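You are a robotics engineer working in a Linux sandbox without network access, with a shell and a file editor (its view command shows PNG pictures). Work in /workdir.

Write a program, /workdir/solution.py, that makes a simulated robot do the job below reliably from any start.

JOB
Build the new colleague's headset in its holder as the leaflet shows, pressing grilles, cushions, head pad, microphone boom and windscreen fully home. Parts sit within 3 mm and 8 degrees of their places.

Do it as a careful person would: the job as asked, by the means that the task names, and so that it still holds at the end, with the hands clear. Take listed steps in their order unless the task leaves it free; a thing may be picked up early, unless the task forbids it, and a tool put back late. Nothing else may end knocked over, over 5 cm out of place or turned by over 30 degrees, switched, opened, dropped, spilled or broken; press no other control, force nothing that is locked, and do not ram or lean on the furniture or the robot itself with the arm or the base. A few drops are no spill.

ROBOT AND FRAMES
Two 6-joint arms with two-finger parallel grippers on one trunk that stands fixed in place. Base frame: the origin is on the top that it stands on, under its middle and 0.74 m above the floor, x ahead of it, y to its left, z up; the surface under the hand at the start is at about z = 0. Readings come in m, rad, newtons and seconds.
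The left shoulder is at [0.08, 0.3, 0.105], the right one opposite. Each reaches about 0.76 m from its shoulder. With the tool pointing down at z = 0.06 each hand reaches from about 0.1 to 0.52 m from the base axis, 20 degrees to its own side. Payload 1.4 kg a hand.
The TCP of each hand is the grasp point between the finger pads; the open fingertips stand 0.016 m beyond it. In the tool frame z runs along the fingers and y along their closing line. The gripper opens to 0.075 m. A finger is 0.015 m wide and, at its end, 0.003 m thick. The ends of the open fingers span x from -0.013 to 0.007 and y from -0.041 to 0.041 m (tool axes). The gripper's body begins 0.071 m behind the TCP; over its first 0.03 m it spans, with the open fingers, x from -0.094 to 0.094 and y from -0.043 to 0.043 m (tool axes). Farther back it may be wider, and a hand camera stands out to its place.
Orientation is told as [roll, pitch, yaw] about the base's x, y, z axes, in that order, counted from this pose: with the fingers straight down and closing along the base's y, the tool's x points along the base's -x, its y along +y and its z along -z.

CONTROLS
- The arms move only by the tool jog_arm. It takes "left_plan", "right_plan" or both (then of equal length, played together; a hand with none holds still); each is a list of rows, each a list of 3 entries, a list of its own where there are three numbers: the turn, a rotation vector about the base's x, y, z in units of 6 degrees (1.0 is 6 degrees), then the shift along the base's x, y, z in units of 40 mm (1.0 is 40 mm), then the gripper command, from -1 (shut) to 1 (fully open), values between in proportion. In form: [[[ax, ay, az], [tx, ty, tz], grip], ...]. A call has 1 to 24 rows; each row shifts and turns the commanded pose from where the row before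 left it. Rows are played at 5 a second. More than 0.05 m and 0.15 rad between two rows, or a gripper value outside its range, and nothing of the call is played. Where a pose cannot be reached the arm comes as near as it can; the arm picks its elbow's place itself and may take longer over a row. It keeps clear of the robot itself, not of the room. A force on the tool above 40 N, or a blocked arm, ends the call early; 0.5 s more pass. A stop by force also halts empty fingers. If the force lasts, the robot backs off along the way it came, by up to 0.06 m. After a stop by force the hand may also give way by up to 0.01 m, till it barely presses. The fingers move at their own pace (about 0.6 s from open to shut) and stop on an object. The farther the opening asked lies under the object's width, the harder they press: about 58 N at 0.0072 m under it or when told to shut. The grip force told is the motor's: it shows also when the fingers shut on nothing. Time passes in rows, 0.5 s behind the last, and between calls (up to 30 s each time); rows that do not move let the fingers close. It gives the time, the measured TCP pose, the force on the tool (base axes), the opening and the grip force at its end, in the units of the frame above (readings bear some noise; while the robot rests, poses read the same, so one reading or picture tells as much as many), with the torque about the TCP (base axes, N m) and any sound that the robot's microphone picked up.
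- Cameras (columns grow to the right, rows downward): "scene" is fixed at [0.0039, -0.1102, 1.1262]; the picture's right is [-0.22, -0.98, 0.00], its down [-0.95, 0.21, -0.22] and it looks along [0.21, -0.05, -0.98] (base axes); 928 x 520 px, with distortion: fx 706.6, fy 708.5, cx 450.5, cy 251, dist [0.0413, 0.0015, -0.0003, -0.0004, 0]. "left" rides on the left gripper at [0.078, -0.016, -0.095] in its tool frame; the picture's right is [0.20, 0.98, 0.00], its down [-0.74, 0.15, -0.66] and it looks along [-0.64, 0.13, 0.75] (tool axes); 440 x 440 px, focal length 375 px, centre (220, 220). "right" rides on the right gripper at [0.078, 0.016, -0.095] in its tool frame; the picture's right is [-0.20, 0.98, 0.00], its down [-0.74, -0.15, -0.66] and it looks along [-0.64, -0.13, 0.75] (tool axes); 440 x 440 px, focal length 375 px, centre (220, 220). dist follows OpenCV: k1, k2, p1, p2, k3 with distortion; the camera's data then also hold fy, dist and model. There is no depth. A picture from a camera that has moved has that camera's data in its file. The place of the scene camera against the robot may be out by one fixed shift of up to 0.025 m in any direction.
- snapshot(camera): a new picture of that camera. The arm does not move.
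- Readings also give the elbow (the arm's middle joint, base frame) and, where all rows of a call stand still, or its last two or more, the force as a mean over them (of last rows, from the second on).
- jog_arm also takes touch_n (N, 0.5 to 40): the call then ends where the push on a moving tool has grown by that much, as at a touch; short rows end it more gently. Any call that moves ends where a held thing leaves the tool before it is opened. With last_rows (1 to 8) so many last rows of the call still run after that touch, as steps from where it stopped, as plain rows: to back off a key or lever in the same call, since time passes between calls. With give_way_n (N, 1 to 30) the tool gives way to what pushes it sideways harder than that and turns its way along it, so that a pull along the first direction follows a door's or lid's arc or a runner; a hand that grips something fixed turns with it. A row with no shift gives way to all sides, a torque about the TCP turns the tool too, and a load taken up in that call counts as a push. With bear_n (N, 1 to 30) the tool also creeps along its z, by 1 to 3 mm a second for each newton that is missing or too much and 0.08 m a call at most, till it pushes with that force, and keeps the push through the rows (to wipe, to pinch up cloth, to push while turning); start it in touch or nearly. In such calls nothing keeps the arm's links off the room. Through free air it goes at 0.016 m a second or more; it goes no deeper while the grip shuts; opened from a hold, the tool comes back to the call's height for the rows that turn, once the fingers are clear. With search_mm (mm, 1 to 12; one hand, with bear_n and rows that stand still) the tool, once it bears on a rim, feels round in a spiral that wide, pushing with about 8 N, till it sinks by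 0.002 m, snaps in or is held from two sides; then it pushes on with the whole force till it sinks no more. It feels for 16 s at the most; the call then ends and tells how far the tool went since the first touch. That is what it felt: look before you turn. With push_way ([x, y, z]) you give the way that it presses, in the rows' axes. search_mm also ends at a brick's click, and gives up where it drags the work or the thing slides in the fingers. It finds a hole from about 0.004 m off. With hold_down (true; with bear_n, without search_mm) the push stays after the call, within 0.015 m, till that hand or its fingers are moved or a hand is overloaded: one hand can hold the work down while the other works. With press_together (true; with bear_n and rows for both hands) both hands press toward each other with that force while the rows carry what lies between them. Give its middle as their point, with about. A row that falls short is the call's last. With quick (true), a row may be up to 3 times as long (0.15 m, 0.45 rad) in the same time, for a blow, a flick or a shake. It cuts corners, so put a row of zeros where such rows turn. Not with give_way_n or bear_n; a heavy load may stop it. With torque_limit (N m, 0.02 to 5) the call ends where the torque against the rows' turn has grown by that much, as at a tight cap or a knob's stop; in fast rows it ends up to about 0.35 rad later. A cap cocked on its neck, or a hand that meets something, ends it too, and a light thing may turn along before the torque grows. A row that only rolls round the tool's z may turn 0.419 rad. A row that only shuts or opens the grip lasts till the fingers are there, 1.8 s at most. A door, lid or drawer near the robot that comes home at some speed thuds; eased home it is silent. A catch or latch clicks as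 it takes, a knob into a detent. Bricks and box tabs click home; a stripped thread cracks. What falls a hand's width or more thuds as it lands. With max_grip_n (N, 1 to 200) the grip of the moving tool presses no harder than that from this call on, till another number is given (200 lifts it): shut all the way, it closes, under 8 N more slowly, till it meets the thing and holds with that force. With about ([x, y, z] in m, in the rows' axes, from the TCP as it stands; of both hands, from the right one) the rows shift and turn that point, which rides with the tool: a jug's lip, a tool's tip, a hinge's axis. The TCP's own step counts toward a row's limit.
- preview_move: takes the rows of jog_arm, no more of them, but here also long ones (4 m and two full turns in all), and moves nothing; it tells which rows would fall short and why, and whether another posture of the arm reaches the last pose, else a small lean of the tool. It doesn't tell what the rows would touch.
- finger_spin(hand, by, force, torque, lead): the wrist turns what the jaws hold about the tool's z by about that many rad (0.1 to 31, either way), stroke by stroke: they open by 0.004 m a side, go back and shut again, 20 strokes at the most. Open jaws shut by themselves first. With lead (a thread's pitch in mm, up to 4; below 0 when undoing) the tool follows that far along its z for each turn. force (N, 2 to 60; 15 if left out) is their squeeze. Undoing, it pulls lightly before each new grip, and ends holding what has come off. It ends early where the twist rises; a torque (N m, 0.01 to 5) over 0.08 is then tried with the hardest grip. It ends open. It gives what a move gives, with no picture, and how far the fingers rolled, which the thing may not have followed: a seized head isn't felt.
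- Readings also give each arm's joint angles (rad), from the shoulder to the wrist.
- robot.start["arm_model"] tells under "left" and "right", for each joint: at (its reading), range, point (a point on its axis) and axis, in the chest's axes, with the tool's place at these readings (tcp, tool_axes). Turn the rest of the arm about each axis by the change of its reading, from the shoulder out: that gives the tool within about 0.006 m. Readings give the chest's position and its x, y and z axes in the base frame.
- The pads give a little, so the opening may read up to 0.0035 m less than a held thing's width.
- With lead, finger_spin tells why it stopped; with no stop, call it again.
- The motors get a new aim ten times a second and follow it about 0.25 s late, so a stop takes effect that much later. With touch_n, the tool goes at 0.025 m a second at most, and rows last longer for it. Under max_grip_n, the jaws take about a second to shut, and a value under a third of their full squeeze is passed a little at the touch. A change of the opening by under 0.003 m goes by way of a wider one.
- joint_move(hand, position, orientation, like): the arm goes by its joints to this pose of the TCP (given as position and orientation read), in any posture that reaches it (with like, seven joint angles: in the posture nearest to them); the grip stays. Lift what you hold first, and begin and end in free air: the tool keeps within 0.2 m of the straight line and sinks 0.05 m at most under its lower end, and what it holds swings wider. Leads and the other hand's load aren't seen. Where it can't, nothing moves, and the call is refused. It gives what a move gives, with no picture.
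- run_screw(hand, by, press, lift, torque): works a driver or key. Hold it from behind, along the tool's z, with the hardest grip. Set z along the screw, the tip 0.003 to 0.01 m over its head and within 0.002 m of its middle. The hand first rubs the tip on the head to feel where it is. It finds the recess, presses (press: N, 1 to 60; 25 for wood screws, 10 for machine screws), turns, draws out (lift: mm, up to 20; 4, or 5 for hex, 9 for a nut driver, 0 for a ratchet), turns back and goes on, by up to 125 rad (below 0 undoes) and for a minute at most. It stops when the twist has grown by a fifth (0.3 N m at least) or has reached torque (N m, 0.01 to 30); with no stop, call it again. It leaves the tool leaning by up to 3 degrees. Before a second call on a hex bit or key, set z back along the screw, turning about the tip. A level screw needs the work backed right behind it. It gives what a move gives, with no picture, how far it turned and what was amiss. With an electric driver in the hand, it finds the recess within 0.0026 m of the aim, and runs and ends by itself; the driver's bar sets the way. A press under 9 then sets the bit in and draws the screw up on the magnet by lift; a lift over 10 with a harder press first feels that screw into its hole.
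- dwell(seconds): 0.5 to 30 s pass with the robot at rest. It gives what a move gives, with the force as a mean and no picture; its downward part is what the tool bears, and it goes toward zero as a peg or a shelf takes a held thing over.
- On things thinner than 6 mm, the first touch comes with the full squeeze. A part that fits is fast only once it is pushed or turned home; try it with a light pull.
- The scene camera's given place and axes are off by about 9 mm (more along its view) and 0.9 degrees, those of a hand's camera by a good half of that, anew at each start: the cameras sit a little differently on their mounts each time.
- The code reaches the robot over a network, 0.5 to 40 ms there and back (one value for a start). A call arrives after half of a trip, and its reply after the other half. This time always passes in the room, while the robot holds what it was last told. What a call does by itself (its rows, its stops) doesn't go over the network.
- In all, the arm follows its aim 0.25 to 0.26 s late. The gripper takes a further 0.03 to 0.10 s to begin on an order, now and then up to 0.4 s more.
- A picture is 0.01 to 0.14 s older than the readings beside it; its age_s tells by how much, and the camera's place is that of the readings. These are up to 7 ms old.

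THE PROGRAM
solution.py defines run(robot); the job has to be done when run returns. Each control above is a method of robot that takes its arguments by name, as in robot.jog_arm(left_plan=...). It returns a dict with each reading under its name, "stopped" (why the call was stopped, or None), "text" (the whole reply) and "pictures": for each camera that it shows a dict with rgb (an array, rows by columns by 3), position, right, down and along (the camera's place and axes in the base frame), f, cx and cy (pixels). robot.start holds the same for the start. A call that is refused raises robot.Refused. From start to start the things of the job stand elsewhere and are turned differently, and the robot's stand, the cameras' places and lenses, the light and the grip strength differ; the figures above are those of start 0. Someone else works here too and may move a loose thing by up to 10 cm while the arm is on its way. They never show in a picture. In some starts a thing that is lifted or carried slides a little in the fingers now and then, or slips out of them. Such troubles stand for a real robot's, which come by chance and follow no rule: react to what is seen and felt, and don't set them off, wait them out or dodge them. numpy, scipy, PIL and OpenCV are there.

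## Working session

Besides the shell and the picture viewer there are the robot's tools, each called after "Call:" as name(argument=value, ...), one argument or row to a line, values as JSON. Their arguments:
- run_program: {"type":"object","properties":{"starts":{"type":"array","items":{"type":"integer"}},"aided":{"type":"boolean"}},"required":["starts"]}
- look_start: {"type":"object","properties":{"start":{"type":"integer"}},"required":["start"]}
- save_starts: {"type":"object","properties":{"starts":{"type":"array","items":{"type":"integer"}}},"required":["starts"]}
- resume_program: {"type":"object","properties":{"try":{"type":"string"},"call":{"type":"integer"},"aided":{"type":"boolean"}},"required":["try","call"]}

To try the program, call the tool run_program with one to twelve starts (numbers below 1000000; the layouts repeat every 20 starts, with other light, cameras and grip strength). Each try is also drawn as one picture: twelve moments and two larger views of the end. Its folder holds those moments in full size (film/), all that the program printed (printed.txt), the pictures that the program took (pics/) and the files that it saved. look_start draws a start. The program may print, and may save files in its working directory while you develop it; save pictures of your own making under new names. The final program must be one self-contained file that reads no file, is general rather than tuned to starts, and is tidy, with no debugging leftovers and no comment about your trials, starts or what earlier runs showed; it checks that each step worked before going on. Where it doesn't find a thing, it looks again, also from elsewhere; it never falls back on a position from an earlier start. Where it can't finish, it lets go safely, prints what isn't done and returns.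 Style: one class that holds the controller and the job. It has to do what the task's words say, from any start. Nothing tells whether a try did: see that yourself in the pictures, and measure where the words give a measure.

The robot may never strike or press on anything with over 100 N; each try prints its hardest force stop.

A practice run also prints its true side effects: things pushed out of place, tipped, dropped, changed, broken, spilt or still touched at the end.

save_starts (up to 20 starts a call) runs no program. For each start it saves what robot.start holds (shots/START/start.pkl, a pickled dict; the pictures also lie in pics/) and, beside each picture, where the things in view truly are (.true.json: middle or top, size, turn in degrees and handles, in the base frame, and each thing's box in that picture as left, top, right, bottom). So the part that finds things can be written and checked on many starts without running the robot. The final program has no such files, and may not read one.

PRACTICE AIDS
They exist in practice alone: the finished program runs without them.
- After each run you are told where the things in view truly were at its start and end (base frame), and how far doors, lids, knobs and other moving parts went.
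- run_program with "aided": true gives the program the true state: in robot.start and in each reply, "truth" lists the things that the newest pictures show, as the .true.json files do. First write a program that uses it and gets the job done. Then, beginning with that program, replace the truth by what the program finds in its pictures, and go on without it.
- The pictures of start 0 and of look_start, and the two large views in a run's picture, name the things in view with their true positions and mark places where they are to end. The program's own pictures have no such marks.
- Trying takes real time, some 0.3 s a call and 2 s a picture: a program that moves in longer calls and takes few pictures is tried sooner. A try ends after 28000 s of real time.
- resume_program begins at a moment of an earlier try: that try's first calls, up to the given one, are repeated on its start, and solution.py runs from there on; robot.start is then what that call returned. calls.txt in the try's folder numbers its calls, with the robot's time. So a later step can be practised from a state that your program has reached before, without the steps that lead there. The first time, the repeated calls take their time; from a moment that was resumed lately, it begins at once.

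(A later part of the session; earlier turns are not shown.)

```bash
cd /workdir && ls && wc -l src/*.py && cat src/1_geometry.py src/2_shapes.py
```

```text
__pycache__
aims.py
ba.py
ba0.py
ba_band.py
ba_boom.py
ba_views.py
calls.py
collect.py
dev.py
devrun.py
devview.py
ed.py
exp.py
explib.py
feas.py
finger.pkl
fitfinger.py
fitholder.py
fitparts.py
gal.py
gr.py
headset.py
holder.pkl
kin.py
lastpics.py
mk.sh
parts.pkl
pics
pics.py
poses0.pkl
prev.py
rectv.py
refit.py
rep.py
replay.py
runs
shim.py
shots
show.py
slides.py
solution.py
src
src_ctx4
start0
survtest.py
t.py
tools.py
tr.sh
v
vis.py
zoom.py
  118 src/1_geometry.py
  255 src/2_shapes.py
  230 src/3_pictures.py
  334 src/4_control.py
  165 src/5_seeing.py
  263 src/6_handling.py
  139 src/7_building.py
    4 src/9_run.py
 1508 total
"""Builds the headset in its holder, step by step as the leaflet shows."""
from types import SimpleNamespace as Record

import cv2
import numpy as np
from scipy.sparse.csgraph import dijkstra
from scipy.spatial.transform import Rotation

MM = 1e-3
DEG = np.pi / 180
UP = np.array([0.0, 0.0, 1.0])
DOWN = np.diag([-1.0, 1.0, -1.0, 1.0])


# ---------------------------------------------------------------- poses (4 x 4, also stacked)

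def pose(p=(0, 0, 0), R=np.eye(3)):
    p = np.asarray(p, float)
    T = np.zeros(np.broadcast_shapes(p.shape[:-1], R.shape[:-2]) + (4, 4))
    T[..., :3, :3], T[..., :3, 3], T[..., 3, 3] = R, p, 1
    return T


def turn(vector):
    vector = np.array(vector, float)
    return Rotation.from_rotvec(vector.reshape(-1, 3)).as_matrix().reshape(vector.shape + (3,))


def spun(axis, angles):
    return pose(R=turn(np.multiply.outer(angles, np.eye(3)[axis])))


def flat(x, y, yaw=0.0, z=0.0):
    return pose(np.stack(np.broadcast_arrays(x, y, z), -1)) @ spun(2, yaw)


def heading(T):
    return np.arctan2(T[..., 1, 0], T[..., 0, 0])


def inverse(T):
    R = np.swapaxes(T[..., :3, :3], -1, -2)
    return pose(-(R @ T[..., :3, 3:])[..., 0], R)


def carry(T, points):
    return np.asarray(points, float) @ np.swapaxes(T[..., :3, :3], -1, -2) + T[..., None, :3, 3]


def shifted(T, way):
    return pose(T[..., :3, 3] + way, T[..., :3, :3])


def nudge(T, step):
    """T shifted by step[:3] and turned about its own origin by step[3:], in the outer axes."""
    return pose(T[..., :3, 3] + step[..., :3], turn(step[..., 3:]) @ T[..., :3, :3])


def step_between(A, B):
    R = B[..., :3, :3] @ np.swapaxes(A[..., :3, :3], -1, -2)
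    vector = Rotation.from_matrix(R.reshape(-1, 3, 3)).as_rotvec().reshape(R.shape[:-1])
    return np.concatenate([B[..., :3, 3] - A[..., :3, 3], vector], -1)


def distance(A, B):
    return np.linalg.norm(A[..., :3, 3] - B[..., :3, 3], axis=-1)


def spread(shift, angle):
    """The covariance of a nudge with these deviations along and about the three axes."""
    return np.diag(np.square(np.r_[np.broadcast_to(shift, 3), np.broadcast_to(angle, 3)]))


# ---------------------------------------------------------------- kinematics

JOINTS = [0, 1, 3, 4, 5, 6]
SHOULDER_OFFSET, WRIST_OFFSET, WRIST = 0.02, 0.0739, (-0.0441, 0.0, -0.1663)


def arm_model(given, chest):
    axis = np.array(given["axis"])[JOINTS]
    return Record(at=np.array(given["at"])[JOINTS], limits=np.array(given["range"])[JOINTS],
                  point=np.array(given["point"])[JOINTS] + chest, axis=axis / np.linalg.norm(axis, axis=1)[:, None],
                  tool=pose(np.add(given["tcp"], chest), Rotation.from_matrix(given["tool_axes"]).as_matrix().T))


def forward(model, q):
    """The tool's pose, a point on each joint's axis and the Jacobian at these joint angles."""
    R, t, points, axes = np.eye(3), np.zeros(np.shape(q)[:-1] + (3,)), [], []
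    for point, axis, angle in zip(model.point, model.axis, np.moveaxis(q - model.at, -1, 0)):
        K = np.cross(np.eye(3), axis)
        points.append(R @ point + t)
        R = R @ (np.eye(3) + np.multiply.outer(np.sin(angle), K) + np.multiply.outer(1 - np.cos(angle), K @ K))
        axes.append(R @ axis)
        t = points[-1] - R @ point
    tool, points, axes = pose(t, R) @ model.tool, np.stack(points, -2), np.stack(axes, -2)
    jacobian = np.concatenate([np.cross(axes, tool[..., None, :3, 3] - points), axes], -1)
    return Record(tool=tool, points=points, axes=axes, jacobian=np.swapaxes(jacobian, -1, -2))


def backward(model, T, offsets=0.0):
    """Joint readings for tool poses, and how far they stay from the joints' limits (below 0: out of reach)."""
    upper, fore = np.diff(model.point[1:4], axis=0)
    crook = model.at[1] + model.at[2] - np.arctan2(np.hypot(*fore[:2]), fore[2])
    upper, fore = np.linalg.norm(upper), np.linalg.norm(fore)
    mirror = np.diag([1, np.sign(model.axis[0, 2]), 1, 1])
    T = mirror @ shifted(T, -np.r_[model.point[0, :2], model.point[1, 2]]) @ mirror
    x, y, z = np.moveaxis(carry(T, [WRIST])[..., 0, :], -1, 0)
    yaw = np.arctan2(y, x)
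    R = spun(2, -yaw) @ T
    pitch = np.arctan2(R[..., 0, 2], R[..., 2, 2]) % (2 * np.pi)
    r, z = np.hypot(x, y) - SHOULDER_OFFSET - WRIST_OFFSET * np.sin(pitch), z - WRIST_OFFSET * np.cos(pitch)
    bend = np.arccos(np.clip((r * r + z * z - upper ** 2 - fore ** 2) / (2 * upper * fore), -1, 1))
    shoulder = np.arctan2(r, z) - np.arctan2(fore * np.sin(bend), upper + fore * np.cos(bend))
    q = np.stack([yaw, shoulder, bend + crook, pitch - shoulder - bend - crook,
                  np.arccos(np.clip(R[..., 1, 2], -1, 1)), np.arctan2(R[..., 1, 0], R[..., 1, 1])], -1) - offsets
    room = np.minimum(q - model.limits[:, 0], model.limits[:, 1] - q).min(-1)
    return q, np.minimum(room, (bend - 0.2) / 2)


# ---------------------------------------------------------------- shapes (given in mm)

# A tone is the mix of log red, green and blue that is higher inside a piece than around it.
TONES = {"dark": (-.4, -.4, -.4), "light": (.4, .4, .4), "warm": (2, 0, -2), "green": (-1, 2, -1),
         "blue": (-1.5, 0, 1.5), "red": (1.5, -1.5, 0), "orange": (1, 0, -1), "any": (0, 0, 0)}


def piece(points, tone, layer, facing=None):
    """A convex piece. Pieces of one layer merge, a higher layer hides a lower one. With facing
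    (a direction and a cosine) it shows only from that side."""
    return Record(points=np.asarray(points, float) * MM, tone=tone, layer=layer, facing=facing)


def placed(shape, T, lift=0):
    return [Record(points=carry(T, p.points), tone=p.tone, layer=p.layer + lift,
                   facing=p.facing and (T[:3, :3] @ p.facing[0], p.facing[1])) for p in shape]


def box(xs, ys, zs):
    return np.array([(x, y, z) for x in xs for y in ys for z in zs], float)


def rounded_box(xs, ys, zs, radius):
    sides = box(*[(-1, 1)] * 3)
    ways = box(*[(0, 1)] * 3)[1:]
    return np.vstack([box(xs, ys, zs) + sides * radius * (way / np.linalg.norm(way) - 1) for way in ways])


def lathe(profile, centre=(0, 0, 0), axis=2, sides=48):
    """The rings (radius, height) of a round body."""
    a = np.arange(sides) * 2 * np.pi / sides
    rings = [np.c_[r * np.cos(a), r * np.sin(a), np.full(sides, h)] for r, h in profile]
    return np.roll(np.vstack(rings), axis - 2, axis=1) + centre


def ring(radius, z=0, centre=(0, 0, 0), count=12):
    return lathe([(radius, z)], centre, sides=count)


def finger_shape(opening):
    tip = [(6, .1, 16), (-6, .1, 16), (6.2, 2.9, 16), (-6, 2, 16)]
    mid = [(7.2, 0, -11), (6.4, 7.6, -11), (-28.5, .7, -11), (-28.5, 3, -11)]
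    top = [(10, 1, -38), (6.9, 18.5, -38), (-52.5, 2.7, -38), (-52.5, 10, -38)]
    root = [(14, 0, -52), (14, 21, -52), (-90, 0, -52), (-90, 10, -52)]
    return [piece((np.array(points) + (0, opening / 2 / MM, 0)) * (1, side, 1), tone, 1)
            for side in (-1, 1) for points, tone in ((tip + mid, "dark"), (mid + top, "dark"), (top + root, None))]


# The holder's frame has its origin on the table midway between the cups; x points to the band's top.
CUP = 50
BAND = np.array([(35.4, 58.2), (53.9, 69), (78.1, 77), (103.4, 80.1), (117.4, 78), (131.9, 70.8),
                 (144.3, 58.2), (150.9, 43.8), (152.7, 30.3)])
BAND = np.r_[BAND, BAND[::-1] * (1, -1)]
PLATE_SHAPE = [piece(rounded_box((-35.7, 169.3), (-99.8, 99.8), (0, 30), 2.5), "warm", 1)]


def frame_shape():
    """The headset's band and the socket for the boom."""
    shape = [piece(box((-46.6, -25), (CUP - 7.5, CUP + 7.5), (31.1, 43.5)), "dark", 2),
             piece(lathe([(3, -46.6)], (0, CUP, 37), axis=0, sides=24), "light", 3, ((-1, 0, 0), 0.2))]
    for a, b in zip(BAND, BAND[1:]):
        across = (b - a)[::-1] * (1, -1) * 2.3 / np.linalg.norm(b - a)
        shape.append(piece([(*(p + k * across), z) for p in (a, b) for k in (-1, 1) for z in (30.4, 51.4)], "dark", 2))
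    return shape


def cup_shape(side, depth):
    """A cup; depth counts the parts in it, which hide more and more of it."""
    shape = [piece(lathe([(28.8, 30), (28.8, 44.3)]), "dark", 2), piece(lathe([(25.5, 44), (25.5, 50)]), "dark", 2)]
    if depth < 3:
        shape += [piece(lathe([(25.5, 50)]), "light", 3), piece(lathe([(22.3, 50)]), "dark", 4)]
        for T in spun(2, np.arange(45, 360, 90) * DEG):
            shape += [piece(carry(T, box((18.4, 22.6), (-2.6, 2.6), (50,))), "light", 7),
                      piece(carry(T, box((15.9, 18.4), (-2.6, 2.6), (46,))), "light", 6)]
    if depth < 2:
        x, y = (8.4, 12.4) if side > 0 else (6.9, 12.9)
        for k in (-1, 1):
            shape += [piece(box((k * x, k * (x + 3)), (-8, 8), (36.9,)), "light", 5, ((.3 * k, 0, .95), 0.8)),
                      piece(box((-5, 5), (k * y, k * (y + 3)), (36.9,)), "light", 5, ((0, .3 * k, .95), 0.8))]
        shape.append(piece(ring(3, 34.2, count=16), "green" if side > 0 else "blue", 5, (UP, 0.7)))
    return placed(shape, pose((0, side * CUP * MM, 0)))


# The cups' walls in segments, to tell which of them stand between a camera and a part.
CUP_WALLS = [piece(carry(T, box(xs, ys, (40, 50))), None, 1) for side in (-1, 1)
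             for xs, ys, first, pitch in (((22.3, 25.5), (-4.5, 4.5), 0, 20), ((17.5, 22.6), (-2.6, 2.6), 45, 90))
             for T in flat(0, side * CUP, np.arange(first, 360, pitch) * DEG)]


def grille_shape():
    holes = np.vstack([ring(4.71 * k, 0, count=max(6 * k, 1)) for k in range(4)])
    return [piece(lathe([(25.6, 0), (25.5, 8.5), (23.7, 10)]), "any", 1)] + [
        piece(ring(1.24, 10, hole, 10), "dark", 2, (UP, 0.2)) for hole in holes]


def line(xs, y, z):
    return box(np.linspace(*xs, 6), np.atleast_1d(y), (z,))


HOLDER_MARKS = [("pale", box((60, 90, 120), (-35, 0, 35), (30,))),
                ("dark", np.r_[ring(22, 46, (0, CUP, 0), 8), ring(22, 46, (0, -CUP, 0), 8)]),
                ("thing", line((-25, 155), (-90, 90), 30)), ("pale", box((-25, -10, 5, 20), (-8, 8), (30,))),
                ("near dark", np.c_[BAND, np.full(len(BAND), 42)]),
                ("not thing", np.r_[line((-25, 155), (-125, 125), 0), box((-65,), (-80, -40, 0, 80), (0,))])]

# The leaflet's frame has its origin at the middle of its lower edge; x points behind it.
LEAFLET_FACE = spun(1, 30 * DEG)
LEAFLET_SHAPE = [piece(carry(LEAFLET_FACE, box((0, 2), (-210, 210), (0, 305))), "any", 1)]
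LEAFLET_MARKS = [(colour, carry(LEAFLET_FACE, box((0,), ys, zs))) for colour, ys, zs in (
    ("pale", np.linspace(-150, 150, 6), (20, 45, 100, 200)), ("pale", (-195,), (15, 40, 70, 110, 170, 240)),
    ("pale", (195,), (15, 40, 70, 110, 170, 240)), ("not pale", (-228, 228), (10, 30, 60, 100, 150)))]
LEAFLET_MARKS.append(("table", box((-18,), (-200, -175, -150, -125, 125, 150, 175, 200), (0,))))


PADS, TIPS = np.array([0, 0, 0.012]), np.array([0, 0, 0.016])
RAKE_TILTS = np.radians([-30, 0, 20, 32, 42, 49, 54, 58])
TILTS = np.radians([0, 8, -8, 16, -16, 24, -24, 31])


def part_kind(name, size, shape, marks, pinch, width, yaws=(0,), spins=(0,), sides=(0,), lying=False):
    """A kind of part. Its frame lies at the middle of its foot, or on its axis (x) where it lies on its side.
    marks: the colours that give it away; pinch: where the fingers' ends take it; width: how wide it is there;
    yaws: the turns that look different; spins: the turns about its axis that change nothing;
    sides: the turns of the hand from which it may be taken."""
    size = np.array(size) * MM
    raised = np.outer(4 * np.cos(TILTS) + 6 * abs(np.sin(TILTS)) - 4, UP)
    grips = pose((pinch + raised) * MM) @ spun(2, np.radians(sides))[:, None] @ spun(1, -TILTS) @ DOWN @ pose(-PADS)
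    return Record(name=name, size=size, shape=shape, marks=marks, grips=grips.reshape(-1, 4, 4), width=width * MM,
                  wide=min(width + 22, 75) * MM, ajar=(width + 3 + width // 10) * MM,
                  yaws=np.radians(yaws), spins=spun(0 if lying else 2, np.radians(spins)), lying=lying,
                  round=size[0] == size[1], rest=size[2] / 2 * lying, nose=size * (lying / 2, 0, 0),
                  middle=pose((0, 0, size[2] / 2 * (not lying))))


ANY_TURN, HALF_TURN, ANY_ROLL = range(0, 360, 10), (0, 180), range(-50, 51, 10)
BOARD = part_kind(
    "radio board", (24, 16, 11),
    [piece(box((-12, 12), (-8, 8), (0, 2)), "green", 1), piece(box((-7.35, 7.35), (-5.75, 5.75), (2, 10.6)), "green", 1),
     piece(box((-7.35, 7.35), (-5.75, 5.75), (10.6,)), "light", 2, (UP, 0.1))],
    [("green", ring(4, 8)), ("table", ring(24))], (-2, 0, 10), 12, range(0, 180, 20), HALF_TURN)
BATTERY = part_kind(
    "battery", (25, 13, 11), [piece(rounded_box((-12.5, 12.5), (-6.5, 6.5), (0, 11), 1.5), "blue", 1)],
    [("blue", ring(4, 7)), ("table", ring(24))], (-2, 0, 10), 13, range(0, 180, 20), HALF_TURN)
SPEAKER = part_kind(
    "speaker", (36, 36, 11),
    [piece(lathe([(18, .9), (18, 9.3), (17.5, 11)]), "any", 1), piece(ring(15.6, 11.2, count=48), "orange", 2)],
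    [("orange", np.r_[ring(6, 11), ring(12, 11)]), ("not orange", ring(20, 11)), ("table", ring(31))],
    (0, 0, 10), 36, spins=ANY_TURN)
GRILLE = part_kind(
    "grille", (51, 51, 10), grille_shape(),
    [("grey", ring(20, 10)), ("table", ring(37)), ("thing", ring(8, 10)), ("not orange", ring(8, 10))],
    (0, 0, 7.5), 51, range(0, 60, 15), ANY_TURN)
CUSHION = part_kind(
    "cushion", (58, 58, 26), [piece(lathe([(28.7, 0), (29, 4), (29, 18), (28.3, 22), (25.7, 25), (22, 26)]), "dark", 1)],
    [("dark", ring(22, 20)), ("table", ring(47)), ("not dark", ring(36))], (0, 0, 14), 58, spins=ANY_TURN)
PAD = part_kind(
    "head pad", (52, 23, 24),
    [piece(box((-25.6, 25.6), (0, 11.5), (21.5, 24)), "any", 2), piece(box((-25.6, 25.6), (8.4, 11.5), (1, 24)), "any", 2),
     piece(box((-25.6, 25.6), (0, 11.5), (24,)), "any", 3, (UP, 0.1)),
     piece(rounded_box((-26, 26), (-11.5, 2.5), (0, 23.6), 3.6), "red", 2)],
    [("red", line((-20, 20), -6, 22)), ("not red", line((-20, 20), 6, 24)), ("thing", line((-20, 20), 6, 24)),
     ("table", np.r_[line((-24, 24), (-30, 30), 0), box((-42, 42), (-8, 8), (0,))])], (0, 0, 13), 23, ANY_TURN, sides=HALF_TURN)
BOOM = part_kind(
    "microphone boom", (129, 12, 12),
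    [piece(lathe([(1.7, 50.4), (1.7, 61.3), (0.6, 63.7)], axis=0, sides=16), "warm", 1),
     piece(lathe([(3.8, 22.4), (5.9, 26.2), (5.9, 50.4)], axis=0, sides=24), "dark", 2),
     piece(lathe([(3.1, -43.3), (3.1, 22.4)], axis=0, sides=16), "warm", 2),
     piece(lathe([(4.1, -66.4), (6, -64), (6, -46.3), (4, -43.3)], axis=0, sides=24), "warm", 2)],
    [("dark", line((29, 47), 0, 0)), ("table", line((-60, 50), (-17, 17), -3)), ("near thing", line((-60, 10), 0, 0)),
     ("not dark", line((-60, -44), 0, 2)), ("table", box((-78, 76), (-4, 4), (-3,)))],
    (34, 0, 0.5), 12, range(0, 360, 5), ANY_ROLL, HALF_TURN, lying=True)
WINDSCREEN = part_kind(
    "windscreen", (30, 23, 23),
    [piece(lathe([(3.2, -15), (6.8, -13), (9.4, -10), (10.8, -6), (11.2, -1), (10.8, 5), (10.5, 10), (8.8, 14.2)],
                 axis=0, sides=32), "orange", 1),
     piece(lathe([(6, 14.2)], axis=0, sides=24), "dark", 2, ((1, 0, 0), 0.25))],
    [("orange", ring(6, 2)), ("not orange", ring(20)), ("table", ring(29, -8))],
    (0, 0, -2), 22.5, range(0, 360, 30), ANY_ROLL, HALF_TURN, lying=True)
KINDS = (BOARD, BATTERY, SPEAKER, GRILLE, CUSHION, PAD, BOOM, WINDSCREEN)


def step(kind, place, stroke, forces, poke=None, yaw=0, way=-UP, lean=45, wobble=0):
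    """place, yaw: a part's seat in the holder's frame; stroke, way: how far and which way it goes in; forces: the
    pushes (N) to try in turn; lean: how far the hand may lean there; wobble: by how much a stuck part is rocked.
    Parts that snap in have a poke: where on them the fingertips can press, and how far apart."""
    x, y, z = np.array(place) * MM
    return Record(kind=kind, seat=flat(x, y, yaw * DEG, z), stroke=stroke * MM, way=np.array(way, float), forces=forces,
                  snaps=poke is not None, poke=poke and np.array(poke) * MM, lean=lean * DEG, wobble=wobble * DEG)


GENTLY, FIRMLY = (0, 2, 4), (0, 3, 6, 9, 12, 15, 18, 21)
STEPS = [step(BOARD, (0, CUP, 34), 3, GENTLY, yaw=90, lean=12), step(BATTERY, (0, -CUP, 34), 3, GENTLY, yaw=90, lean=12),
         *[step(SPEAKER, (0, y, 46), 4, GENTLY, lean=26) for y in (CUP, -CUP)],
         *[step(GRILLE, (0, y, 50), 7, FIRMLY, (0, 0, 10, 6)) for y in (CUP, -CUP)],
         *[step(CUSHION, (0, y, 44.3), 16, FIRMLY, (0, 0, 26, 42)) for y in (CUP, -CUP)],
         step(PAD, (147.2, 0, 32), 19.5, FIRMLY, (0, 5, 24, 4), yaw=-90),
         step(BOOM, (-97.2, CUP, 37), 13.5, FIRMLY, (-71, 0, -4, 2), way=(1, 0, 0)),
         step(WINDSCREEN, (-159, CUP, 37), 20, (0, 3, 5, *[7] * 5, *[10] * 6), (-19, 0, -4, 2), way=(1, 0, 0), wobble=4.5)]


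# ---------------------------------------------------------------- room taken by things

def solid(T, size, rounding=0.0):
    """A box around T whose upright edges are rounded."""
    return Record(back=inverse(T), half=np.array(size) / 2 - (rounding, rounding, 0), rounding=rounding)


TRUNK = [solid(pose(), (0.11, 0.11, 0.16), 0.055), solid(pose((-0.04, 0, 0.3)), (0.14, 0.07, 0.5))]


def part_solid(kind, T):
    return solid(T @ kind.middle, kind.size, kind.size[0] / 2 * kind.round)


def gaps(solids, points):
    """The distance of each point from the nearest solid."""
    least = np.full(points.shape[:-1], 1.0)
    for s in solids:
        x, y, z = np.moveaxis(abs(points @ s.back[:3, :3].T + s.back[:3, 3]) - s.half, -1, 0)
        side = np.hypot(np.maximum(x, 0), np.maximum(y, 0)) + np.minimum(np.maximum(x, y), 0) - s.rounding
        least = np.minimum(least, np.hypot(np.maximum(side, 0), np.maximum(z, 0)) + np.minimum(np.maximum(side, z), 0))
    return least


def hand_balls(side, opening):
    """Balls (x, y, z, radius) in the tool's frame: those of the fingers, and those of the rest of the hand."""
    finger = np.array([(4.5, 1.5, 14.5, 1.5), (-4.5, 1.5, 14.5, 1.5), (4, 2.7, 3, 2.8), (-6, 2, 3, 2), (-15, 1.5, 3, 1.5),
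                       (3, 3.8, -11, 3.8), (-12, 3, -11, 3), (-26, 1.7, -11, 1.7), (2, 6.5, -26, 6.5), (-18, 4, -26, 4.5),
                       (-37, 4, -26, 3), (0, 10, -45, 10), (-28, 8, -45, 8), (-54, 6, -45, 6)]) * MM + (0, opening / 2, 0, 0)
    body = [(x, y, -78, 22) for x in (-78, -44, -10) for y in (-24, 24)]
    body += [(78, 16 * side, -95, 27), (35, 8 * side, -112, 14), (-44, 0, -120, 40), (-44, 0, -165, 40)]
    return np.r_[finger, finger * (1, -1, 1, 1)], np.array(body) * MM


def link_balls(points):
    """Balls along an arm's links, from the foot to the wrist, given the points on its joints' axes."""
    centres = [points[..., a, :] * (1 - t) + points[..., a + 1, :] * t
               for a, ts in ((0, (-0.7, 0)), (1, (0, 0.2, 0.4, 0.6, 0.8)), (2, (0, 0.25, 0.5, 0.75)), (3, (0, 1))) for t in ts]
    return np.stack(centres, -2), np.array([42, 48, 52, 35, 35, 35, 40, 50, 45, 42, 42, 45, 42]) * MM


def arm_balls(model, side, q):
    """Centres and radii of the balls that make up a whole arm, the fingers as one."""
    state, body = forward(model, q), np.r_[hand_balls(side, 0)[1], [(-0.015, 0, -0.025, 0.05)]]
    links, radii = link_balls(state.points)
    return np.r_[links, carry(state.tool, body[:, :3])], np.r_[radii, body[:, 3]]


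def part_balls(kind):
    radius = kind.size[1:].min() / 2
    spans = [np.linspace(-1, 1, int(np.ceil(half / radius))) * (half - radius) for half in kind.size / 2]
    centres = carry(kind.middle, box(*spans))
    return np.c_[centres, np.full(len(centres), radius)]
```

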